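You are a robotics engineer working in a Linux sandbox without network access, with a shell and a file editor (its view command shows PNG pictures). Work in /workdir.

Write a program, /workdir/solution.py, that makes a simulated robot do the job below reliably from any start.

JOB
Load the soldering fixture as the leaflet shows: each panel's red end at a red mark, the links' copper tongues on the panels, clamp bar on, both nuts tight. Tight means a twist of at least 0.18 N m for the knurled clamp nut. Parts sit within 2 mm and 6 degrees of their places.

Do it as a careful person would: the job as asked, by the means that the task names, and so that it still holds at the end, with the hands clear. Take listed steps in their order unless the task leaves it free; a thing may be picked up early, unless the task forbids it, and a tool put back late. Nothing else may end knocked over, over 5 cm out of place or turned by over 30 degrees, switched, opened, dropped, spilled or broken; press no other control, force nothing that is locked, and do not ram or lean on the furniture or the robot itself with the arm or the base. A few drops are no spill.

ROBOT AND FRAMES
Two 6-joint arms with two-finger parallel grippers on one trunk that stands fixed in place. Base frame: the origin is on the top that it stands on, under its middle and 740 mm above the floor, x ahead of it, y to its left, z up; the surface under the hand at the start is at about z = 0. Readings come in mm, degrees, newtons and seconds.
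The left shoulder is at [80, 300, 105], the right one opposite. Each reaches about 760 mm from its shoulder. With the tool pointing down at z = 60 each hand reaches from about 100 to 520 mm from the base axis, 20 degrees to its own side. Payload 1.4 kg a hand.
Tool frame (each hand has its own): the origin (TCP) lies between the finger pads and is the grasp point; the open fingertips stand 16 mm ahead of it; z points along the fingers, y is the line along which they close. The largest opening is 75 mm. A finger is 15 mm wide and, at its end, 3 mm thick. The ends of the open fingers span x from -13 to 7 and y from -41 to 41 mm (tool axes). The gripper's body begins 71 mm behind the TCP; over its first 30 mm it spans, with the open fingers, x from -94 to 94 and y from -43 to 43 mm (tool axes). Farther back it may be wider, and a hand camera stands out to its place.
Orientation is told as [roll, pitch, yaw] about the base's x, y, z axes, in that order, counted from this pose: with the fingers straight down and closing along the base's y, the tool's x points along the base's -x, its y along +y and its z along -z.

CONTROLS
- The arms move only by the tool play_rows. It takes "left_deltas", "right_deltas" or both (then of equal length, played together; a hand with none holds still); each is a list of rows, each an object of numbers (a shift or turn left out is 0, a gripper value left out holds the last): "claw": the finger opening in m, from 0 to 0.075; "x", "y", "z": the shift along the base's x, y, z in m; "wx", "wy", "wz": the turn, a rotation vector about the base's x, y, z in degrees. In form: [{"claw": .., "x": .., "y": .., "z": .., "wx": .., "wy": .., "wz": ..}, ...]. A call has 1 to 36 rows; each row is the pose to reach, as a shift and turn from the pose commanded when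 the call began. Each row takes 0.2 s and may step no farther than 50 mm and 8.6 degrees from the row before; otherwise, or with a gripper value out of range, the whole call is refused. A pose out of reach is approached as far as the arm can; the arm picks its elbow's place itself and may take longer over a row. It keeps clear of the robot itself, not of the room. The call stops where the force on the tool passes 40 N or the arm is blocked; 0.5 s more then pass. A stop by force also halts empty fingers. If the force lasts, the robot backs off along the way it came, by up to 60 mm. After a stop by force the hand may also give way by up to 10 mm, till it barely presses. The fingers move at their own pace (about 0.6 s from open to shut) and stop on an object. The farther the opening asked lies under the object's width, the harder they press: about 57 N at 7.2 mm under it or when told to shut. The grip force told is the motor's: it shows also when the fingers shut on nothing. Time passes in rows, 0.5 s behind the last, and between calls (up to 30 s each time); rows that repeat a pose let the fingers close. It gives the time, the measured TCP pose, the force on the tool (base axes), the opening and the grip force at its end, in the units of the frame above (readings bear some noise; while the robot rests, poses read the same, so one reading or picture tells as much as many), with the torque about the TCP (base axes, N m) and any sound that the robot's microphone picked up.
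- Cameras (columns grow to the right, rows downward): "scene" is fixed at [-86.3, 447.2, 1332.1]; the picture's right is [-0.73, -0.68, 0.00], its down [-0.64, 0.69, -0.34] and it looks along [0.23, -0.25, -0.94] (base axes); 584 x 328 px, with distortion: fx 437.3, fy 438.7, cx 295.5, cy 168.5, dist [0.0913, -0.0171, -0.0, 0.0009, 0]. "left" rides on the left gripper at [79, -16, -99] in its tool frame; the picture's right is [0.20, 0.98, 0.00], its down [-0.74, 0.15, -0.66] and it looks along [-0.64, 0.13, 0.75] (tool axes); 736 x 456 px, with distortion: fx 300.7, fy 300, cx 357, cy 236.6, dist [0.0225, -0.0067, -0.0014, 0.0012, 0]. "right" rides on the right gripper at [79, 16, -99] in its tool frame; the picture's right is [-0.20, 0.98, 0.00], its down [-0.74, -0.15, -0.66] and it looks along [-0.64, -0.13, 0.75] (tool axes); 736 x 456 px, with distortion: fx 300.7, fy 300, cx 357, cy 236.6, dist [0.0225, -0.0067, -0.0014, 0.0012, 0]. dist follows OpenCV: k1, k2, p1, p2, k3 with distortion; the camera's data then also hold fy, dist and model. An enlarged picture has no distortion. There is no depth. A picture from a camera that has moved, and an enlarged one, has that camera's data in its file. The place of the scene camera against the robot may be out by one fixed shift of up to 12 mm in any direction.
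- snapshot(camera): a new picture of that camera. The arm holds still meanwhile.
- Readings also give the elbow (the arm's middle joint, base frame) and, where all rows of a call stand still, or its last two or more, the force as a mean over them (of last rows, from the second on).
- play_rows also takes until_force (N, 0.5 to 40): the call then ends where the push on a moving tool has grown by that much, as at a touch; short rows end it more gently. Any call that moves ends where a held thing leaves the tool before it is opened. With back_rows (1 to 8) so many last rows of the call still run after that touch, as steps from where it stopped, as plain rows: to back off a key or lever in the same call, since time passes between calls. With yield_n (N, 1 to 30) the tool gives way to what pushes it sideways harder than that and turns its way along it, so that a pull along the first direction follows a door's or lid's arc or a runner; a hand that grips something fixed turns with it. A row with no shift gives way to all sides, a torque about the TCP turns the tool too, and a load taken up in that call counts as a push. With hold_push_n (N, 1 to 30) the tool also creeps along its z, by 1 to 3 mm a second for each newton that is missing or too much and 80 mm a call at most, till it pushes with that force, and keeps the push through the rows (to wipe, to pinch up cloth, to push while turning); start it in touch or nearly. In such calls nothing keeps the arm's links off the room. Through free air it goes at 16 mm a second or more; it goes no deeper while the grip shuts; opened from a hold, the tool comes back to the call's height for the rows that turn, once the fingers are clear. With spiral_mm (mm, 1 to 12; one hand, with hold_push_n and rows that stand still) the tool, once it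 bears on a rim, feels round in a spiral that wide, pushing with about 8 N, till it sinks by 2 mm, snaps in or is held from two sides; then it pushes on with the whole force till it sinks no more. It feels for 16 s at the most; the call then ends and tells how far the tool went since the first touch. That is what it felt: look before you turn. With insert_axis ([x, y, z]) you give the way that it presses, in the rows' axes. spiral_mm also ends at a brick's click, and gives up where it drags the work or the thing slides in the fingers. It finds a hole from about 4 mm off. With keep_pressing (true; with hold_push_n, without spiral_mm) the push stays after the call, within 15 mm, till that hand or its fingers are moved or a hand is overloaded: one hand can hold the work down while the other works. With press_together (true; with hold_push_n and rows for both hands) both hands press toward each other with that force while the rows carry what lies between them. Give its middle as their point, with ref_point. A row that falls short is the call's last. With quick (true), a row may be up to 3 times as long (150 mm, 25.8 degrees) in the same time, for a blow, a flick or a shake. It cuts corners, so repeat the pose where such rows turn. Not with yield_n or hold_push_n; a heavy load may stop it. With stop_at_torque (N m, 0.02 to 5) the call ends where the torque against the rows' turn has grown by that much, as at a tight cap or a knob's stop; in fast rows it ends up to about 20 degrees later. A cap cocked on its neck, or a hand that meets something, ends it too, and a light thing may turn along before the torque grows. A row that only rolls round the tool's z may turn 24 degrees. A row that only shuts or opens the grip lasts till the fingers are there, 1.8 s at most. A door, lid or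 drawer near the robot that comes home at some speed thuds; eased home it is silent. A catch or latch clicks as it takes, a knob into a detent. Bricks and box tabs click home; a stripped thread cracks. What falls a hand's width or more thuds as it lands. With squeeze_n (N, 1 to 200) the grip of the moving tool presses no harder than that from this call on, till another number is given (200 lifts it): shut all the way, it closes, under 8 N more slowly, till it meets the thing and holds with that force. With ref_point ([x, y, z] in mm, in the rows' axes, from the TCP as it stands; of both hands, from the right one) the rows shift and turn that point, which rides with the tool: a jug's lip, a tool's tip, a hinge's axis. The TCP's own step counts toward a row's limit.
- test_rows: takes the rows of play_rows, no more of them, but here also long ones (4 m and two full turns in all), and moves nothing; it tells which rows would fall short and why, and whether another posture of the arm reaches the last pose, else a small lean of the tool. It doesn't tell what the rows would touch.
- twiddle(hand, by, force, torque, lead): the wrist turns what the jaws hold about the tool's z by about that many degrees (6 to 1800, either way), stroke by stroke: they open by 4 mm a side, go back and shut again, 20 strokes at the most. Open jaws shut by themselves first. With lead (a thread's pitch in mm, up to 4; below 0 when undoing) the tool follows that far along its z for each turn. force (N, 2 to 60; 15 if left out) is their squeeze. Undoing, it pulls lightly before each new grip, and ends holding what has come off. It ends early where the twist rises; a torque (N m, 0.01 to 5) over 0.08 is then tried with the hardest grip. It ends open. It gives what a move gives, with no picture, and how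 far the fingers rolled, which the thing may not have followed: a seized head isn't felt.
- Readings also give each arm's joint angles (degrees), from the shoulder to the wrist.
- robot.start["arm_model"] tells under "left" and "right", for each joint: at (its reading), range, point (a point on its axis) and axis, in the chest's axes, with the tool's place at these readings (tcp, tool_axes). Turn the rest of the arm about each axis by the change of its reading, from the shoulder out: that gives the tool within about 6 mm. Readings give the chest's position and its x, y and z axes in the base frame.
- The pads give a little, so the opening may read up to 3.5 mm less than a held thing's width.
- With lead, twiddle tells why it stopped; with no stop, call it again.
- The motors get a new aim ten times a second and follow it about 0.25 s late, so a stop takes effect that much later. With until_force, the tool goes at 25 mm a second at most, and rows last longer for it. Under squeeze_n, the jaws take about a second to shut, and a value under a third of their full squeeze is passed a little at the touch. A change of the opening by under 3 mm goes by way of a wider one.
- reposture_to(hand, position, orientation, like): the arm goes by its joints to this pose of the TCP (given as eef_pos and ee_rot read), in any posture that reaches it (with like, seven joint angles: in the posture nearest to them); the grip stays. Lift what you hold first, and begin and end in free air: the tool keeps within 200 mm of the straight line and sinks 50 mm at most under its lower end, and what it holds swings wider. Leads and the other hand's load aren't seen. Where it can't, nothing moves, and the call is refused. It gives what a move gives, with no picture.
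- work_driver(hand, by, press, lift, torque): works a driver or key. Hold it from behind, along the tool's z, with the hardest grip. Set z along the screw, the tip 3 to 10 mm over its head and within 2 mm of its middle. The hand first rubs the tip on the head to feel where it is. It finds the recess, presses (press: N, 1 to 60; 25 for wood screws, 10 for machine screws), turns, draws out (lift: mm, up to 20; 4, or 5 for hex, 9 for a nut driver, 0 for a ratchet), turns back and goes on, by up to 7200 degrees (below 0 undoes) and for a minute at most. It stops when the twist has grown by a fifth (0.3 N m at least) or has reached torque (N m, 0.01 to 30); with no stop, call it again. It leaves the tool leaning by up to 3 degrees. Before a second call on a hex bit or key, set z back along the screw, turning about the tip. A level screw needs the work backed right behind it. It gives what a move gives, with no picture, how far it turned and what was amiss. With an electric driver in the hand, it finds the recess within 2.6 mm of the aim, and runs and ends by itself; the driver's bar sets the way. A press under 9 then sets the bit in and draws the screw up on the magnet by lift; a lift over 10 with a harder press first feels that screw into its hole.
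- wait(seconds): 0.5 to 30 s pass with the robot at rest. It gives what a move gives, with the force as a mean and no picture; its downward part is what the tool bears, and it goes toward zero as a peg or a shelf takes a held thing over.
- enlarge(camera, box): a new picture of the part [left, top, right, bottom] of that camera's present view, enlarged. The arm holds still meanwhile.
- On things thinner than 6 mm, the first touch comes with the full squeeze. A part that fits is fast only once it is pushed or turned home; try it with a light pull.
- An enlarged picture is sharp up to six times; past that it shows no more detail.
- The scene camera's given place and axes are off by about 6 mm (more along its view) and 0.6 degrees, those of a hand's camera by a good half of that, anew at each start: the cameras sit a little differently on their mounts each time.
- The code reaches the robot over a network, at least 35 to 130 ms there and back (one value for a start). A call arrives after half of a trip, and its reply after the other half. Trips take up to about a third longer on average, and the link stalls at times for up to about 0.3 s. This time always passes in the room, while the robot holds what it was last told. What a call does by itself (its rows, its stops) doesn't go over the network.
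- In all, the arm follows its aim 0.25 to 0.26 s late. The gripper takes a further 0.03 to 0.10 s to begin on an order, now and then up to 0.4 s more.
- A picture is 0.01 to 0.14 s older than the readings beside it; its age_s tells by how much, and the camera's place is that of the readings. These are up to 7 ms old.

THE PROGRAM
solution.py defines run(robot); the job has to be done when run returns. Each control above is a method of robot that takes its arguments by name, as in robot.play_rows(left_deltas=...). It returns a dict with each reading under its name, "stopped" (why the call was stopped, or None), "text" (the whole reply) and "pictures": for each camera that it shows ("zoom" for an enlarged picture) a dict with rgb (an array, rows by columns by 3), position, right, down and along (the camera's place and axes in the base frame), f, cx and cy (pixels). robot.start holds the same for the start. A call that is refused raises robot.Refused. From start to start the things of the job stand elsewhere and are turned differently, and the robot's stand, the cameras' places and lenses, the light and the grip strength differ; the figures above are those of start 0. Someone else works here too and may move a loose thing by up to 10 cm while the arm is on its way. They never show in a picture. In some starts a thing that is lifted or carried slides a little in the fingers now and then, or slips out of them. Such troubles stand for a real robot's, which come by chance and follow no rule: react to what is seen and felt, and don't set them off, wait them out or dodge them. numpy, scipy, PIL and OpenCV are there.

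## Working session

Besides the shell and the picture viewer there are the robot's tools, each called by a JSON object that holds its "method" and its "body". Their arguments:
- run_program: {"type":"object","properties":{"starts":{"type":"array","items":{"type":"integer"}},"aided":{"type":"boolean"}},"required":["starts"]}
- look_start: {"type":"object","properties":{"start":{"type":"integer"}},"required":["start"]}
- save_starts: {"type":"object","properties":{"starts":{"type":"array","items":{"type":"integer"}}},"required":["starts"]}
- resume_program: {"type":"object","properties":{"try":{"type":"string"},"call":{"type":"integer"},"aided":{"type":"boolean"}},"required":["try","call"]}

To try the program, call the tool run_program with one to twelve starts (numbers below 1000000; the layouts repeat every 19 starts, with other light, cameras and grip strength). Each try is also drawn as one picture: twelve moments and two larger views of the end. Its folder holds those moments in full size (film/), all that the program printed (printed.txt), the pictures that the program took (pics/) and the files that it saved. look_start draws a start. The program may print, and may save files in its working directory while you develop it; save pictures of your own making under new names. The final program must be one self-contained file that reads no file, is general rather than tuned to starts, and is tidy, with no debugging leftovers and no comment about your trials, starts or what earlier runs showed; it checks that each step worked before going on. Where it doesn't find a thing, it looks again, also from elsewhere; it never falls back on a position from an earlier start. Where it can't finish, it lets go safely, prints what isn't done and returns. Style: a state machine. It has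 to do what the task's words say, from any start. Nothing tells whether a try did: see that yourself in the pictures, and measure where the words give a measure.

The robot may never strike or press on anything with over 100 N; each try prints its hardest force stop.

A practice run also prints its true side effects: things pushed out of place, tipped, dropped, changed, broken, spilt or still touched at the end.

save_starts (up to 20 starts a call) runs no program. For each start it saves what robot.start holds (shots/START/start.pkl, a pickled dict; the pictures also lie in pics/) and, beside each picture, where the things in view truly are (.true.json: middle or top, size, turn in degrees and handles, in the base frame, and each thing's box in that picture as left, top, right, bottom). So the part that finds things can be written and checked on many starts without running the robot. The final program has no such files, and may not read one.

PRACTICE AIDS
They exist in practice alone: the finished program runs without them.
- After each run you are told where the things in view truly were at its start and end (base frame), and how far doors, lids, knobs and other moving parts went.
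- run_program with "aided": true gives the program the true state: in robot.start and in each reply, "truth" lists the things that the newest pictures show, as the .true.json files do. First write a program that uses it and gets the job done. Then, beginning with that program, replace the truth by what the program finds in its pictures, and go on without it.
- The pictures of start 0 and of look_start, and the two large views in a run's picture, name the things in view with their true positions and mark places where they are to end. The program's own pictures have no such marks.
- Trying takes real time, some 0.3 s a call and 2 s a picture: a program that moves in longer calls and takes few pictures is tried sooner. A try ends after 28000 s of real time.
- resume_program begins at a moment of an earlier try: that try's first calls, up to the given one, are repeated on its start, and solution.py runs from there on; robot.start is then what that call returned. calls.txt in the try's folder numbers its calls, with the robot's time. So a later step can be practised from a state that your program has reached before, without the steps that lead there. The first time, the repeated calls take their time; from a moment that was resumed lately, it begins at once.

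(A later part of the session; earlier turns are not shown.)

```bash
cd /workdir && ls && cat build.sh rec.py && wc -l src/*.py && cat src/a_geom.py src/b_shape.py
```

```text
__pycache__
build.sh
dev.py
lib0.py
mont.py
pics
rec.py
runs
shots
solution.py
src
start0
t_bias.py
t_find.py
t_fing.py
t_fix.py
t_fixall.py
t_k2.py
t_kin.py
t_parts.py
t_plan.py
t_rect.py
t_step.py
view
x_survey.py
#!/bin/bash
# build.sh [extra files...] : joins the sources (and any test files) into solution.py
cd /workdir
python3 - "$@" <<'P'
import glob,sys
open('solution.py','w').write('\n\n\n'.join(open(f).read().strip('\n') for f in sorted(glob.glob('src/*.py'))+sys.argv[1:])+'\n')
P
python3 -m py_compile solution.py && wc -l solution.py

# ---- development recorder ----
import pickle as _pickle, time as _time
class _Rec:
    def __init__(s,robot):
        s._r=robot; s.start=robot.start; s.Refused=robot.Refused; s.log=[]; s.n=0
    def __getattr__(s,name):
        def f(**k):
            s.n+=1
            o=getattr(s._r,name)(**k)
            o2=dict(o); o2['pictures']={c:{**p,'rgb':cv2.imencode('.png',p['rgb'])[1]} for c,p in o.get('pictures',{}).items()}
            s.log.append([name,{},k,o2]); return o
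        return f
_look=Arm.look
def _look2(self,*a,**k):
    v=_look(self,*a,**k); v.n=len(self.robot.log)-1
    self.robot.log[-1][1].update(pose=v.pose,mount=self.mount,opening=self.opening,side=self.side); return v
Arm.look=_look2
_run=run
def run(robot):
    global REC
    np.set_printoptions(precision=2,suppress=True,linewidth=200)
    REC=_Rec(robot); t=_time.time()
    try: _run(REC)
    finally:
        _pickle.dump((robot.start,REC.log),open('log.pkl','wb')); print('real s',round(_time.time()-t),'calls',REC.n)
   81 src/a_geom.py
  274 src/b_shape.py
   54 src/c_things.py
  143 src/d_find.py
  102 src/e_kin.py
  125 src/f_arm.py
  120 src/g_bench.py
  114 src/h_plan.py
 1013 total
import dataclasses
import enum
import functools
import itertools
import math

import cv2
import numpy as np
from scipy.optimize import linear_sum_assignment
from scipy.spatial import ConvexHull
from scipy.spatial.transform import Rotation

# ----------------------------------------------------------------------------------------------
# Geometry. Poses are 4 x 4 matrices in mm; angles are in degrees.
# ----------------------------------------------------------------------------------------------

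UP = np.array([0.0, 0.0, 1.0])
TOOL_DOWN = np.diag([-1.0, 1.0, -1.0, 1.0])


def shift(x=0.0, y=0.0, z=0.0):
    pose = np.eye(4)
    pose[:3, 3] = x, y, z
    return pose


def turn(x=0.0, y=0.0, z=0.0):
    pose = np.eye(4)
    pose[:3, :3] = cv2.Rodrigues(np.radians(np.array([x, y, z], float)))[0]
    return pose


def inverse(pose):
    result = np.eye(4)
    result[:3, :3] = pose[:3, :3].T
    result[:3, 3] = -pose[:3, :3].T @ pose[:3, 3]
    return result


def apply(pose, points):
    return np.asarray(points, float) @ pose[:3, :3].T + pose[:3, 3]


def place_of(pose):
    return pose[:3, 3].copy()


def rotation_vector(matrix):
    return Rotation.from_matrix(matrix[:3, :3]).as_rotvec(degrees=True)


def difference(goal, pose):
    """The shift and the turn, in the parent's axes, that take pose to goal."""
    return np.r_[goal[:3, 3] - pose[:3, 3], rotation_vector(goal[:3, :3] @ pose[:3, :3].T)]


def moved(pose, step):
    """The pose after a shift and a turn about its own origin, both in the parent's axes."""
    result = turn(*step[3:]) @ pose
    result[:3, 3] = pose[:3, 3] + step[:3]
    return result


def yaw_of(pose):
    return math.degrees(math.atan2(pose[1, 0] - pose[0, 1], pose[0, 0] + pose[1, 1]))


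def tilt_of(pose):
    return math.degrees(math.acos(np.clip(pose[2, 2], -1, 1)))


def wrapped(angle):
    return (angle + 180.0) % 360.0 - 180.0


def length(vector):
    return float(np.linalg.norm(vector))


def unit(vectors):
    return vectors / np.maximum(np.linalg.norm(vectors, axis=-1, keepdims=True), 1e-12)
# ----------------------------------------------------------------------------------------------
# Shapes: things made of coloured convex solids, and their outlines in a picture.
# ----------------------------------------------------------------------------------------------

NOTHING, PLATE, DARK, RED, BLUE, CELL, WOOD, COPPER, HOLE, STEEL, FINGER, PALM, MAT = range(13)


def contrast_table():
    """For two materials: the mix of R, G and B that is larger on the first than on the second."""
    table = np.zeros((13, 13, 3), np.float32)
    brighter, redder, warmer = (0.4, 0.4, 0.4), (1, -1, 0), (1.2, 0, -1.2)
    pairs = [
        (RED, (NOTHING, PLATE, DARK, CELL, BLUE, STEEL, MAT, WOOD, COPPER, HOLE), redder),
        (BLUE, (NOTHING, PLATE, DARK, MAT, STEEL, WOOD), (-0.3, -0.7, 1)),
        (BLUE, (HOLE,), (0, 0, 1)),
        (WOOD, (NOTHING, PLATE, DARK, CELL, MAT, STEEL), warmer),
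        (WOOD, (HOLE,), brighter),
        (COPPER, (NOTHING, PLATE, DARK, CELL, MAT), warmer),
        (COPPER, (WOOD,), redder),
        (CELL, (DARK,), (-1.2, 0, 1.2)),
        (PLATE, (DARK,), brighter),
        (PLATE, (MAT,), (1.5, -2, 0.5)),
        (MAT, (DARK,), brighter),
        (NOTHING, (DARK, FINGER), brighter),
    ]
    for first, others, mix in pairs:
        for second in others:
            table[first, second] = mix
            table[second, first] = np.negative(mix)
    return table


CONTRAST = contrast_table()


def box(x0, x1, y0, y1, z0, z1):
    return np.array(list(itertools.product((x0, x1), (y0, y1), (z0, z1))), float)


def cylinder(x, y, radius, z0, z1, sides=20):
    angles = np.arange(sides) * 2 * np.pi / sides
    radius *= 1 + (np.pi / sides) ** 2 / 3
    return np.array([(x + radius * np.cos(a), y + radius * np.sin(a), z)
                     for z in (z0, z1) for a in angles])


class Shape:
    """A list of (corners, material) solids, prepared for ray casting and outline finding."""

    def __init__(self, solids):
        self.materials = np.array([material for _, material in solids])
        self.corners = np.vstack([corners for corners, _ in solids])
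        planes, first_planes, edges, offset = [], [], [], 0
        for number, (corners, _) in enumerate(solids):
            hull = ConvexHull(corners)
            _, keep, face = np.unique(hull.equations.round(4) + 0.0, axis=0,
                                      return_index=True, return_inverse=True)
            face = face.ravel() + len(planes)
            for one, neighbours in enumerate(hull.neighbors):
                for other in neighbours:
                    if face[one] < face[other]:
                        ends = np.intersect1d(hull.simplices[one], hull.simplices[other]) + offset
                        edges.append((*ends, face[one], face[other], number))
            first_planes.append(len(planes))
            planes.extend(hull.equations[keep])
            offset += len(corners)
        self.planes, self.first_planes, self.edges = map(np.array, (planes, first_planes, edges))

    def cast(self, pose, rays):
        """Depth and material that the camera's rays meet, with the shape at this pose before it."""
        eye = place_of(inverse(pose))
        slope = (self.planes[:, :3] @ pose[:3, :3].T).astype(np.float32) @ rays.T.astype(np.float32)
        slope[slope == 0] = 1e-9
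        depth = -(self.planes[:, :3] @ eye + self.planes[:, 3]).astype(np.float32)[:, None] / slope
        enter = np.maximum.reduceat(np.where(slope < 0, depth, -np.inf), self.first_planes)
        leave = np.minimum.reduceat(np.where(slope > 0, depth, np.inf), self.first_planes)
        enter[(enter >= leave) | (enter <= 0)] = np.inf
        nearest = enter.min(axis=0)
        return nearest, np.where(np.isfinite(nearest), self.materials[enter.argmin(axis=0)], NOTHING)

    def distance(self, points):
        """Roughly how far the nearest of these points (own frame) is outside the shape."""
        heights = self.planes[:, :3] @ points.T + self.planes[:, 3:]
        return float(np.maximum.reduceat(heights, self.first_planes).min())

    def rim_samples(self, pose, spacing):
        """Points on the solids' silhouettes, as (corner, corner, share of the way, material)."""
        facing = self.planes[:, :3] @ place_of(inverse(pose)) + self.planes[:, 3] > 0
        corners = apply(pose, self.corners)
        edges = self.edges[facing[self.edges[:, 2]] != facing[self.edges[:, 3]]]
        start, end = corners[edges[:, 0]], corners[edges[:, 1]]
        angle = np.linalg.norm(unit(start) - unit(end), axis=1)
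        counts = np.minimum(np.floor(angle / spacing + 0.85), 40).astype(int)
        shares = np.concatenate([(np.arange(n) + 0.5) / max(n, 1) for n in counts])
        edges = np.repeat(edges, counts, axis=0)
        return edges[:, 0], edges[:, 1], shares, self.materials[edges[:, 4]]


class View:
    """A picture without distortion, and the camera's pose as the robot reads it."""

    def __init__(self, picture):
        self.f, self.centre = picture["f"], np.array([picture["cx"], picture["cy"]])
        rgb = np.ascontiguousarray(picture["rgb"])
        if picture.get("dist") is not None:
            lens = np.array([[self.f, 0, self.centre[0]], [0, self.f, self.centre[1]], [0, 0, 1]])
            true_lens = lens.copy()
            true_lens[1, 1] = picture["fy"]
            rgb = cv2.undistort(rgb, true_lens, np.array(picture["dist"], float), None, lens)
        self.rgb = cv2.GaussianBlur(rgb.astype(np.float32), (0, 0), 0.8)
        self.size = np.array(rgb.shape[1::-1])
        axes = np.column_stack([picture["right"], picture["down"], picture["along"]])
        self.read_pose = shift(*picture["position"]) @ turn(*rotation_vector(axes))
        self.pose, self.fingers = self.read_pose, []

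    def project(self, points):
        return points[..., :2] / np.maximum(points[..., 2:], 1.0) * self.f + self.centre

    def rays(self, pixels):
        flat = (np.asarray(pixels, float) - self.centre) / self.f
        return np.concatenate([flat, np.ones(flat.shape[:-1] + (1,))], axis=-1)

    def inside(self, pixels, margin=0):
        return np.all((pixels >= margin) & (pixels <= self.size - 1 - margin), axis=-1)

    def area(self, point, zoom):
        """The box to enlarge, so as to see a point of the camera's frame that many times larger."""
        half = self.size / zoom / 2
        middle = np.clip(self.project(point), half, self.size - half)
        return [int(value) for value in (*(middle - half), *(middle + half))]

    def pixels(self, points):
        return self.project(apply(inverse(self.pose), points))

    def ground(self, pixels, height):
        """The points of the base frame at this height that show at these pixels."""
        rays, eye = self.rays(pixels) @ self.pose[:3, :3].T, place_of(self.pose)
        return eye + rays * (height - eye[2]) / np.minimum(rays[..., 2:], -1e-3)

    def paint(self):
        return paint_of(self.rgb)

    def colours(self, pixels):
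        pixels = pixels.astype(np.float32)
        return cv2.remap(self.rgb, pixels[..., 0], pixels[..., 1], cv2.INTER_LINEAR,
                         borderMode=cv2.BORDER_REPLICATE)


def paint_of(rgb):
    """Names the material of each colour, where the colour alone tells it."""
    r, g, b = np.moveaxis(rgb, -1, 0)
    bluish = (b - r > 0.2 * b + 8) & (b > g + 4)
    tests = {
        RED: (r - g > 35) & (g - b < 0.25 * (r - g)),
        WOOD: (r - b > 0.14 * r + 4) & (r > g - 3) & (g - b > 0.55 * (r - b)),
        BLUE: bluish & (g - r > 0.36 * (b - r)),
        CELL: bluish,
        MAT: (g - r > 0.12 * g + 3) & (g - b > 0.04 * g),
        DARK: (r + g + b < 330) & (np.ptp(rgb, axis=-1) < 16),
    }
    return np.select(list(tests.values()), list(tests), NOTHING).astype(np.uint8)


def cast_all(scene, rays):
    depth, material = np.full(len(rays), np.inf), np.full(len(rays), NOTHING)
    for shape, pose in scene:
        new_depth, new_material = shape.cast(pose, rays)
        material = np.where(new_depth < depth, new_material, material)
        depth = np.minimum(depth, new_depth)
    return depth, material


class Outline:
    """Those points of a shape's outline that show in a view as an edge between two colours."""

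    def __init__(self, view, shape, pose, others=(), spacing=7.0):
        first, second, shares, own = shape.rim_samples(pose, spacing / view.f)
        self.along = unit(shape.corners[second] - shape.corners[first])
        self.points = shape.corners[first] + shares[:, None] * (shape.corners[second] - shape.corners[first])
        self.source = np.column_stack([first, second, shares, own])
        pixels, normals = self.project(view, pose)
        shown = view.inside(pixels, 4) & (apply(pose, self.points)[:, 2] > 20)
        self.keep(shown)
        pixels, normals, own = pixels[shown], normals[shown], own[shown]
        self.mix = np.zeros((0, 3), np.float32)
        if not len(pixels):
            return
        probes = np.vstack([pixels + normals * step for step in (0.4, -0.4, 2.5, -2.5)])
        depth, material = cast_all([(shape, pose), *others], view.rays(probes))
        depth, material = depth.reshape(4, -1), material.reshape(4, -1)
        mix = CONTRAST[material[0], material[1]]
        shown = ((depth[:2].max(axis=0) > apply(pose, self.points)[:, 2] - 1.0) & mix.any(axis=1)
                 & (material[0] == material[2]) & (material[1] == material[3])
                 & (material[:2] == own).any(axis=0))
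        self.keep(shown)
        self.mix = mix[shown]

    def __len__(self):
        return len(self.points)

    def keep(self, chosen):
        self.points, self.along, self.source = self.points[chosen], self.along[chosen], self.source[chosen]

    def project(self, view, pose):
        pixels = view.project(apply(pose, self.points))
        tangents = unit(view.project(apply(pose, self.points + 0.1 * self.along)) - pixels)
        return pixels, tangents[:, ::-1] * (1, -1)

    def best_shift(self, view, pose, shifts, width):
        """Which of these shifts (camera axes) lays the outline best on edges, and how well."""
        normals = self.project(view, pose)[1] * width
        pixels = view.project(apply(pose, self.points) + shifts[:, None])
        step = np.sum((view.colours(pixels + normals) - view.colours(pixels - normals)) * self.mix, axis=2)
        merits = np.tanh(step / 40).mean(axis=1)
        return shifts[merits.argmax()], merits.max()

    def search(self, view, pose, reach):
        """Looks across the outline for the edges: where they are, their normals, which were found."""
        pixels, normals = self.project(view, pose)
        steps = np.arange(-reach - 2, reach + 3)
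        line = pixels[:, None] + normals[:, None] * steps[:, None]
        side = 1.5 * normals[:, None, ::-1] * (1, -1)
        colours = (view.colours(line - side) + view.colours(line) + view.colours(line + side)) / 3
        profile = np.einsum("nsc,nc->ns", colours, self.mix)
        slope = (profile[:, 2:] - profile[:, :-2]) / 2
        before, peak, after = slope[:, :-2], slope[:, 1:-1], slope[:, 2:]
        nearness = 1 - 0.5 * (steps[2:-2] / reach) ** 2
        merit = np.where((peak >= before) & (peak >= after), peak, 0) * nearness
        best = np.arange(len(merit)), merit.argmax(axis=1)
        bend = np.maximum(2 * peak[best] - before[best] - after[best], 1e-6)
        offset = best[1] - reach + np.clip((after[best] - before[best]) / (2 * bend), -0.5, 0.5)
        return pixels + normals * offset[:, None], normals, merit[best] > 3.0


class Fit:
    """A shape's pose before the camera, adjusted until its outline lies on the picture's edges.

    doubt: how far the guess may be off, as a shift along and a turn about the shape's own axes.
    """

    def __init__(self, view, shape, guess, doubt, others=(), reaches=(14, 8, 4, 3), start=None,
                 spacing=7.0):
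        self.pose = guess if start is None else start
        self.share, self.count, self.merit, self.spread = 0.0, 0, -math.inf, np.array(doubt, float)
        firmness = np.diag(1 / np.square(doubt, dtype=float))
        for reach in reaches:
            outline = Outline(view, shape, self.pose, others, spacing)
            if len(outline) < 6:
                return
            for _ in range(2):
                edges, normals, found = outline.search(view, self.pose, reach)
                for softness in np.geomspace(reach / 2, max(reach / 6, 0.6), 4):
                    self._step(view, outline.points[found], edges[found], normals[found],
                               softness, guess, firmness)
        edges, normals, found = outline.search(view, self.pose, 3)
        misses = np.sum((edges - outline.project(view, self.pose)[0]) * normals, axis=1)
        self.matched = found & (np.abs(misses) < 1.5)
        self.outline, self.count, self.share = outline, int(self.matched.sum()), self.matched.mean()
        surprise = np.sum((difference(inverse(guess) @ self.pose, np.eye(4)) / doubt) ** 2)
        self.merit = self.count - 2.0 * (len(outline) - self.count) - surprise

    def _step(self, view, points, edges, normals, softness, guess, firmness):
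        seen = apply(self.pose, points)
        misses = np.sum((edges - view.project(seen)) * normals, axis=1)
        pull = np.column_stack([normals, -np.sum(normals * seen[:, :2], axis=1) / seen[:, 2]])
        pull = pull * view.f / seen[:, 2:] @ self.pose[:3, :3]
        jacobian = np.hstack([pull, np.radians(np.cross(points, pull))])
        weights = 0.5 / (1 + (misses / softness) ** 2) ** 2
        to_guess = difference(inverse(self.pose) @ guess, np.eye(4))
        covariance = np.linalg.inv(jacobian.T * weights @ jacobian + firmness)
        step = covariance @ (jacobian.T * weights @ misses + firmness @ to_guess)
        self.pose = self.pose @ moved(np.eye(4), step)
        self.spread = np.sqrt(np.diag(covariance))
```

```bash
cd /workdir && cat src/c_things.py src/d_find.py
```

```text
# ----------------------------------------------------------------------------------------------
# The things of the job. Each frame has its origin in the middle of the underside, with z up.
# ----------------------------------------------------------------------------------------------

PLATE_TOP, PAD_TOP, COLLAR_TOP, PIN_TOP, GUIDE_TOP, STUD_TOP = 10.0, 18.0, 22.5, 22.0, 24.5, 41.0
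NEST_Y = (116.0, 58.0, 0.0, -58.0, -116.0)
MARK_SIDE = (-1, 1, -1, 1, -1)
MARKS = np.array([(53.5 * side, y, PLATE_TOP) for side, y in zip(MARK_SIDE, NEST_Y)])
PIN_X, STUD_Y = 39.5, 158.0


def fixture_solids():
    solids = [(box(-66, 66, -184, 184, -1, 0), MAT), (box(-59.5, 59.5, -177.5, 177.5, 0, PLATE_TOP), PLATE)]
    gable = ((0, PLATE_TOP), (3.5, PLATE_TOP), (0, 22.0), (3.5, 22.0), (1.75, GUIDE_TOP))
    for (mark_x, y, _) in MARKS:
        solids.append((box(mark_x - 4, mark_x + 4, y - 16, y + 16, PLATE_TOP, PLATE_TOP + 0.05), RED))
        solids.append((box(-24.8, 24.8, y - 11.85, y + 11.85, PLATE_TOP, PAD_TOP - 0.3), DARK))
        for a, b in itertools.product((-1, 1), repeat=2):
            beside = [(21 * a + w, y + b * (18.5 + u), z) for w in (-3.5, 3.5) for u, z in gable]
            at_end = [(a * (29.5 + u), y + 12.5 * b + w, z) for w in (-3.5, 3.5) for u, z in gable]
            solids += [(np.array(beside), DARK), (np.array(at_end), DARK)]
    for y in (-STUD_Y, STUD_Y):
        solids.append((cylinder(0, y, 9, PLATE_TOP, COLLAR_TOP, 12), STEEL))
        solids.append((cylinder(0, y, 3, COLLAR_TOP, STUD_TOP, 8), STEEL))
    return solids


def hole(x, radius, z):
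    return cylinder(x, 0, radius, z, z + 0.02, 10), HOLE


@functools.lru_cache(maxsize=64)
def finger_shape(opening):
    """Both fingers in the tool's frame, from sections of z, front x, back x, inner y, outer y."""
    sections = ((16, 4.7, -4.1, 0, 2.15), (14.5, 6.6, -6.3, 0, 2.4), (4, 5.9, -16.2, 0, 4.85),
                (-10, 5.8, -29.3, 0.9, 7.3), (-26, 5.6, -43.8, 1.9, 14.1), (-40, 5.6, -60.7, 3.9, 20))
    solids = [(box(-75, 5, -60, 60, -90, -62), PALM)]
    for side in (-1, 1):
        rings = [[(x, side * (opening / 2 + y), z) for x in (front, back) for y in (inner, outer)]
                 for z, front, back, inner, outer in sections]
        solids += [(np.array(lower + upper), FINGER) for lower, upper in zip(rings, rings[1:])]
        solids.append((box(-90, 7, side * opening / 2, side * (opening / 2 + 32), -75, -40), PALM))
    return Shape(solids)


FIXTURE = Shape(fixture_solids())
PANEL = Shape([(box(-29, 29, -18, 18, 0, 3), DARK), (box(22, 29, -18, 18, 3, 3.02), RED),
               (box(-21.7, 22, -16.2, 16.2, 3, 3.02), CELL),
               (box(23.3, 27.9, -3, 3, 3, 3.04), COPPER), (box(-27.9, -23.3, -3, 3, 3, 3.04), COPPER)])
LINK = Shape([(box(-36, 36, -6, 6, 0, 22), WOOD), (box(-31.5, 31.5, 6, 6.5, 11.7, 16.4), COPPER),
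              (box(26.5, 31.5, 6, 16.9, 11.7, 12.1), COPPER), (box(-31.5, -26.5, 6, 16.9, 11.7, 12.1), COPPER),
              hole(-18, 2.4, 22), hole(18, 2.4, 22)])
BAR = Shape([(box(-172, 172, -9.9, 9.9, 2.2, 12), BLUE), hole(-STUD_Y, 3.6, 12), hole(STUD_Y, 3.6, 12)])
NUT = Shape([(cylinder(0, 0, 13.8, 5, 15), RED), (cylinder(0, 0, 7, 0, 5, 12), RED), hole(0, 3.2, 15)])
# ----------------------------------------------------------------------------------------------
# Finding things in a view.
# ----------------------------------------------------------------------------------------------

WORK_AREA = np.array([(20.0, -820.0), (560.0, 820.0)])


def locate(view, shape, guesses, doubt, others=(), span=0.0, finalists=2):
    """The best fit of a shape near any of the guesses; fit.world is its pose in the base frame.

    others: (shape, pose) of what may hide it or lie behind it. span: how far round to search.
    """
    to_camera = inverse(view.pose)
    others = view.fingers + [(other, to_camera @ pose) for other, pose in others]
    steps = np.linspace(-span, span, 2 * round(span / 2.5) + 1)
    shifts = np.array(list(itertools.product(steps, steps, [0.0]))) @ to_camera[:3, :3].T
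    starts = []
    for guess in guesses:
        guess = to_camera @ guess
        outline = Outline(view, shape, guess, others, spacing=9)
        if len(outline) >= 6:
            scale = view.f / np.median(apply(guess, outline.points)[:, 2])
            offset, merit = outline.best_shift(view, guess, shifts, max(1.5 * scale, 1.5))
            starts.append((merit, scale, guess, shift(*offset) @ guess))
    fits = []
    for _, scale, guess, start in sorted(starts, key=lambda entry: -entry[0])[:finalists]:
        reaches = [round(max(mm * scale, least)) for mm, least in ((4, 6), (2, 4), (1, 3), (0, 3))]
        fit = Fit(view, shape, guess, doubt, others, reaches, start, spacing=np.clip(2.5 * scale, 3, 7))
        fit.world = view.pose @ fit.pose
        fits.append(fit)
    return max(fits, key=lambda fit: fit.merit, default=None)


def good(fit, share=0.7, count=25):
    return fit is not None and fit.share >= share and fit.count >= count


def patches(view, material, height):
    """Patches of a material's colour in the work area, as (pose, length, width) at that height."""
    mask = (view.paint == material).astype(np.uint8)
    gap = max(3, round(view.f / 70))
    mask = cv2.morphologyEx(mask, cv2.MORPH_CLOSE, np.ones((gap, gap), np.uint8))
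    mask = cv2.morphologyEx(mask, cv2.MORPH_OPEN, np.ones((2, 2), np.uint8))
    for contour in cv2.findContours(mask, cv2.RETR_EXTERNAL, cv2.CHAIN_APPROX_SIMPLE)[0]:
        points = view.ground(contour[:, 0], height)[:, :2]
        (x, y), (long, short), yaw = cv2.minAreaRect(points.astype(np.float32))
        if long < short:
            long, short, yaw = short, long, yaw + 90
        if cv2.contourArea(contour) > 20 and np.all((WORK_AREA[0] < (x, y)) & ((x, y) < WORK_AREA[1])):
            yield shift(x, y) @ turn(z=yaw), long, short


def find_fixture(view, angle_doubt, near=None):
    """Fits the fixture where red marks lie as its own do: near a known pose, or else wholly in view."""
    spots = np.array([place_of(pose)[:2] for pose, long, short in patches(view, RED, PLATE_TOP)
                      if 22 < long < 44 and short < 16])
    guesses = []
    for (a, b), (m, n) in itertools.product(itertools.combinations(spots, 2),
                                            itertools.permutations(MARKS[:, :2], 2)):
        if abs(length(b - a) / length(n - m) - 1) < 0.1:
            yaw = math.degrees(math.atan2(*(b - a)[::-1]) - math.atan2(*(n - m)[::-1]))
            guess = shift(*(a + b) / 2) @ turn(z=yaw) @ shift(*-(m + n) / 2)
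            if all(length(difference(guess, other)) > 8 for other in guesses):
                guesses.append(guess)
    if near is None:
        guesses = [guess for guess in guesses if view.inside(view.pixels(apply(guess, MARKS)), 10).all()]
    else:
        guesses = [near] + [guess for guess in guesses if length(difference(guess, near)) < 50]
    fit = locate(view, FIXTURE, guesses, (15, 15, 12, angle_doubt, angle_doubt, 4), span=10, finalists=5)
    return fit if good(fit, 0.75, 150) else None


def panel_guesses(view):
    for pose, long, short in patches(view, CELL, 14):
        if 25 < long < 62 and 15 < short < 46:
            yield [pose @ turn(z=yaw) @ shift(z=11) for yaw in (0, 90, 180, 270)]
    for pose, long, short in patches(view, RED, 14):
        if 26 < long < 46 and short < 14:
            yield [pose @ turn(z=yaw) @ shift(x=-25.5, z=11) for yaw in (90, 270)]


def link_guesses(view):
    for pose, long, short in patches(view, WOOD, 14):
        if 45 < long < 125 and 7 < short < 60:
            yield [pose @ turn(z=yaw + skew) @ shift(z=3) for yaw in (0, 180) for skew in (-9, 0, 9)]


def bar_guesses(view):
    for pose, long, short in patches(view, BLUE, 8):
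        if 90 < long < 420 and 14 < short < 60:
            yield [pose @ shift(x=end * (long / 2 - 174)) for end in (-1, 1)]


def nut_guesses(view):
    for pose, long, short in patches(view, RED, 12):
        if 22 < long < 60 and 18 < short < 38:
            yield [pose @ shift(z=2)]


@dataclasses.dataclass(eq=False)
class Kind:
    """A sort of part: how it looks, how it is held and how it goes into its place."""
    name: str
    shape: Shape
    guesses: object      # gives, for a view, lists of poses at which one may lie
    tilt_doubt: float
    width: float         # between the fingers
    opening: float       # of the fingers as they come down round it
    tip_height: float    # of the fingertips over its underside, in the grip
    squeeze: float
    entry: float         # how far over its seat it first meets a guide, pin or stud
    span: float          # from its middle to what has to line up with the fixture
    twins: tuple         # turns about z after which it is the same

    @property
    def height(self):
        return self.shape.corners[:, 2].max()

    @property
    def radius(self):
        return np.linalg.norm(self.shape.corners[:, :2], axis=1).max()

    def find(self, view, others):
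        doubt = (10, 10, 8, self.tilt_doubt, self.tilt_doubt, 10)
        fits = [locate(view, self.shape, guesses, doubt, others, span=10, finalists=4)
                for guesses in self.guesses(view)]
        found = []
        for fit in sorted(filter(good, fits), key=lambda fit: -fit.merit):
            if fit.spread[:2].max() < 4 and all(length(difference(fit.world, other.world)[:2]) > 12
                                                for other in found):
                found.append(fit)
        return found


PANELS = Kind("panel", PANEL, panel_guesses, tilt_doubt=3, width=36, opening=50, tip_height=-3.5,
              squeeze=20, entry=GUIDE_TOP - PAD_TOP, span=25, twins=(0,))
LINKS = Kind("link", LINK, link_guesses, tilt_doubt=3, width=12, opening=28, tip_height=11,
             squeeze=30, entry=PIN_TOP - PLATE_TOP, span=18, twins=(0,))
BARS = Kind("clamp bar", BAR, bar_guesses, tilt_doubt=2, width=20, opening=36, tip_height=3,
            squeeze=200, entry=STUD_TOP - COLLAR_TOP, span=STUD_Y, twins=(0, 180))
NUTS = Kind("nut", NUT, nut_guesses, tilt_doubt=12, width=28, opening=42, tip_height=5,
            squeeze=25, entry=0, span=0, twins=tuple(range(0, 360, 15)))
KINDS = PANELS, LINKS, BARS, NUTS
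```

```bash
cd /workdir && cat src/e_kin.py src/f_arm.py
```

```text
# ----------------------------------------------------------------------------------------------
# Kinematics, from the robot's own arm model.
# ----------------------------------------------------------------------------------------------

class Linkage:
    """An arm's six angles: swing, upper arm, elbow, wrist pitch, wrist side tilt, roll."""

    def __init__(self, model, chest):
        real = [i for i, axis in enumerate(model["axis"]) if any(axis)]
        axes, at, ranges = (np.array(model[key], float)[real] for key in ("axis", "at", "range"))
        points = np.array(model["point"])[real] + chest
        tool = shift(*np.add(model["tcp"], chest)) @ turn(*rotation_vector(np.array(model["tool_axes"]).T))
        wrist = points[5] + axes[5] * np.dot(points[4] - points[5], axes[5])
        self.base = np.array([*points[0, :2], points[1, 2]])
        self.offset, self.upper, self.fore, self.drop = np.linalg.norm(
            np.diff([self.base, *points[1:4], wrist], axis=0), axis=1)
        self.wrist = apply(inverse(tool), wrist)
        angles = self.angles(tool)
        swung = turn(z=angles[0])[:3, :3]
        signs = np.sign(np.sum(axes * swung.T[[2, 1, 1, 1, 0, 2]], axis=1))
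        self.limits = np.sort(angles[:, None] + signs[:, None] * (ranges - at[:, None]), axis=1)
        self.limits[2, 0] = 12.0

    def pose(self, angles):
        swing, upper, elbow, pitch, side, roll = angles
        return (shift(*self.base) @ turn(z=swing) @ shift(x=self.offset) @ turn(y=upper)
                @ shift(z=self.upper) @ turn(y=elbow) @ shift(z=self.fore) @ turn(y=pitch)
                @ shift(z=-self.drop) @ turn(x=side) @ turn(z=roll) @ TOOL_DOWN @ shift(*-self.wrist))

    def angles(self, pose):
        """The angles for a tool pose; out of reach, the elbow comes out straight."""
        x, y, z = apply(pose, self.wrist) - self.base
        swing = math.atan2(y, x)
        hand = turn(z=-math.degrees(swing)) @ pose @ TOOL_DOWN
        pitch, roll = math.atan2(hand[0, 2], hand[2, 2]), math.atan2(hand[1, 0], hand[1, 1])
        side = -math.atan2(hand[1, 2], math.hypot(hand[1, 0], hand[1, 1]))
        out = math.hypot(x, y) - self.offset + self.drop * math.sin(pitch)
        up = z + self.drop * math.cos(pitch)
        bend = (out ** 2 + up ** 2 - self.upper ** 2 - self.fore ** 2) / (2 * self.upper * self.fore)
        elbow = math.acos(min(max(bend, -1.0), 1.0))
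        upper = math.atan2(out, up) - math.atan2(self.fore * math.sin(elbow),
                                                 self.upper + self.fore * math.cos(elbow))
        return np.degrees([swing, upper, elbow, pitch - upper - elbow, side, roll])

    def margin(self, angles):
        """How many degrees the joint nearest to its end has left."""
        return float(min((angles - self.limits[:, 0]).min(), (self.limits[:, 1] - angles).min()))

    def path(self, start, end, shares):
        """Tool poses on the way between two, with the wrist swinging round the arm's base."""
        def polar(pose):
            angles, wrist = self.angles(pose), apply(pose, self.wrist) - self.base
            return np.array([angles[0], length(wrist[:2]), wrist[2], angles[1:4].sum(), *angles[4:]])

        return [shift(*self.base) @ turn(z=swing) @ shift(x=out, z=up) @ turn(y=pitch) @ turn(x=side)
                @ turn(z=roll) @ TOOL_DOWN @ shift(*-self.wrist)
                for swing, out, up, pitch, side, roll
                in polar(start) + np.outer(shares, polar(end) - polar(start))]


class Calibration:
    """The fixture's place and both arms' joint errors, fitted to the hands' sightings of the fixture."""

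    JOINT_DOUBT = (0.5, 0.8, 1.0, 2.0, 2.5, 4.0, 0.6, 0.6)
    SIGHTING_DOUBT = np.array([1.2, 1.2, 1.2, 0.3, 0.3, 0.3])
    SLOTS = {"left": slice(3, 11), "right": slice(11, 19)}

    def __init__(self):
        self.prior, self.values = np.zeros(19), np.zeros(19)
        self.doubt = np.array((15, 15, 1.5) + 2 * self.JOINT_DOUBT)
        self.sightings = []

    def begin(self, fixture, yaw_doubt):
        self.prior[:3] = self.values[:3] = *fixture[:2, 3], yaw_of(fixture)
        self.doubt[2] = yaw_doubt

    def fixture(self, values=None):
        x, y, yaw = (self.values if values is None else values)[:3]
        return shift(x, y) @ turn(z=yaw)

    def errors(self, side, angles, values=None):
        """True minus read joint angles: a fixed part, and a sag that grows with the arm's reach."""
        values = (self.values if values is None else values)[self.SLOTS[side]]
        upper, fore = np.sin(np.radians([angles[1], angles[1] + angles[2]]))
        return values[:6] + [0, values[6] * (upper + fore - 1.2), values[7] * (fore - 0.9), 0, 0, 0]

    def add(self, arm, tool_on_fixture):
        angles = arm.linkage.angles(arm.read_pose)
        if any(side == arm.side and np.abs(old - angles).max() < 8 for side, old, _, _ in self.sightings):
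            return

        def misses(values):
            pose = arm.linkage.pose(angles + self.errors(arm.side, angles, values))
            return difference(self.fixture(values) @ tool_on_fixture, pose) / self.SIGHTING_DOUBT

        slopes = np.array([misses(self.values + step) - misses(self.values) for step in 0.1 * np.eye(19)])
        self.sightings.append((arm.side, angles, misses, slopes.T / 0.1))
        jacobian = np.vstack([sighting[3] for sighting in self.sightings] + [np.diag(1 / self.doubt)])
        for _ in range(4):
            residual = np.concatenate([sighting[2](self.values) for sighting in self.sightings]
                                      + [(self.values - self.prior) / self.doubt])
            self.values = self.values - np.linalg.lstsq(jacobian, residual, rcond=None)[0]
# ----------------------------------------------------------------------------------------------
# One arm with its gripper and camera.
# ----------------------------------------------------------------------------------------------

FINGER_TIP = 16.0
FULL_OPENING = 75.0


class Setback(Exception):
    """A step did not work; the state machine lets go, looks again and retries."""


class Arm:
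    def __init__(self, robot, side, readings, calibration):
        self.robot, self.side, self.readings, self.calibration = robot, side, readings, calibration
        self.linkage = Linkage(robot.start["arm_model"][side], robot.start["chest position"])
        self.outward = math.copysign(1, self.linkage.base[1])
        self.lens = View(robot.start["pictures"][side])
        self.given_mount = self.mount = inverse(self.read_pose) @ self.lens.read_pose

    @property
    def read_pose(self):
        roll, pitch, yaw = self.readings[f"{self.side}_ee_rot"]
        return (shift(*self.readings[f"{self.side}_eef_pos"])
                @ turn(z=yaw) @ turn(y=pitch) @ turn(x=roll) @ TOOL_DOWN)

    @property
    def pose(self):
        """Where the tool truly is, as far as the calibration tells."""
        angles = self.linkage.angles(self.read_pose)
        return self.linkage.pose(angles + self.calibration.errors(self.side, angles))

    @property
    def opening(self):
        return self.readings[f"{self.side}_grip_width"]

    @property
    def force(self):
        return np.array(self.readings[f"{self.side}_force"])

    def angles_for(self, pose):
        angles = self.linkage.angles(pose)
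        return angles - self.calibration.errors(self.side, angles)

    def margin(self, pose):
        return self.linkage.margin(self.angles_for(pose))

    def call(self, control, **arguments):
        try:
            reply = getattr(self.robot, control)(**arguments)
        except self.robot.Refused as refusal:
            raise Setback(f"{control} was refused: {refusal}") from refusal
        self.readings.update(reply)
        return reply

    def rows(self, steps, opening=None):
        rows = [dict(zip(("x", "y", "z", "wx", "wy", "wz"), map(float, np.r_[step[:3] / 1000, step[3:]])))
                for step in np.array(steps, float)]
        if opening is not None:
            rows[0]["claw"] = opening / 1000
        return {f"{self.side}_deltas": rows}

    def play(self, steps, opening=None, **options):
        return self.call("play_rows", **self.rows(steps, opening), **options)

    def set_opening(self, opening, **options):
        self.play([np.zeros(6)], opening, **options)

    def move(self, goal, opening=None, pace=40.0, **options):
        """Goes to a true pose, by at most pace mm a row. Tells why it was stopped, if it was."""
        start, end = self.read_pose, self.linkage.pose(self.angles_for(goal))
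        rough = self.linkage.path(start, end, np.linspace(0, 1, 9))
        steps = np.array([difference(b, a) for a, b in zip(rough, rough[1:])]).reshape(-1, 2, 3)
        count = math.ceil(8 * (np.linalg.norm(steps, axis=2) / (pace, 7.5)).max() + 1e-6)
        sizes = np.ones(count) if count < 3 else np.r_[0.5, np.ones(count - 1), 0.5, 0.2]
        poses = self.linkage.path(start, end, np.cumsum(sizes) / sizes.sum())
        while poses:
            batch, poses = poses[:22], poses[22:]
            reply = self.play([difference(pose, start) for pose in batch], opening, **options)
            if reply["stopped"]:
                return reply["stopped"]
            start, opening = batch[-1], None
        return None

    def travel(self, goal, height, opening=None):
        """Rises to a height, crosses over at it and comes down to the goal."""
        stages = [goal]
        if length(difference(goal, self.pose)[:2]) > 12 or length(difference(goal, self.pose)[3:]) > 12:
            stages[:0] = [shift(z=height - pose[2, 3]) @ pose
                          for pose in (self.pose, goal) if pose[2, 3] < height - 5]
        for stage in stages:
            stopped = self.move(stage, opening if stage is goal else None)
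            if stopped:
                raise Setback(f"the {self.side} arm was stopped on its way: {stopped}")

    def settle(self, goal, tolerance=0.6, tries=5):
        """Corrects what friction leaves over, until the readings say that the goal is reached."""
        for _ in range(tries):
            error = difference(goal, self.pose)
            if max(length(error[:2]), abs(error[2]) / 1.5, length(error[3:]) / 1.5) < tolerance:
                return
            stopped = self.move(goal, pace=15)
            if stopped:
                raise Setback(f"the {self.side} arm was stopped: {stopped}")

    def look(self, at=None, zoom=1.6):
        """A view from the hand's camera: all of it, or enlarged round a point of the base frame."""
        camera = self.pose @ self.mount
        if at is None:
            view = View(self.call("snapshot", camera=self.side)["pictures"][self.side])
        else:
            area = self.lens.area(apply(inverse(camera), at), zoom)
            view = View(self.call("enlarge", camera=self.side, box=area)["pictures"]["zoom"])
        view.pose = camera
        view.fingers = [(finger_shape(round(self.opening) + 0.01), inverse(self.mount))]
        return view

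    def fit_mount(self, view):
        """Finds how the camera sits on the gripper from the open fingers' outline."""
        fit = Fit(view, finger_shape(FULL_OPENING), inverse(self.given_mount), (4, 4, 4, 0.2, 0.2, 0.2),
                  reaches=(36, 20, 12, 8, 4, 3), spacing=4)
        if fit.share < 0.8:
            return False
        self.mount = inverse(fit.pose)
        return True
```

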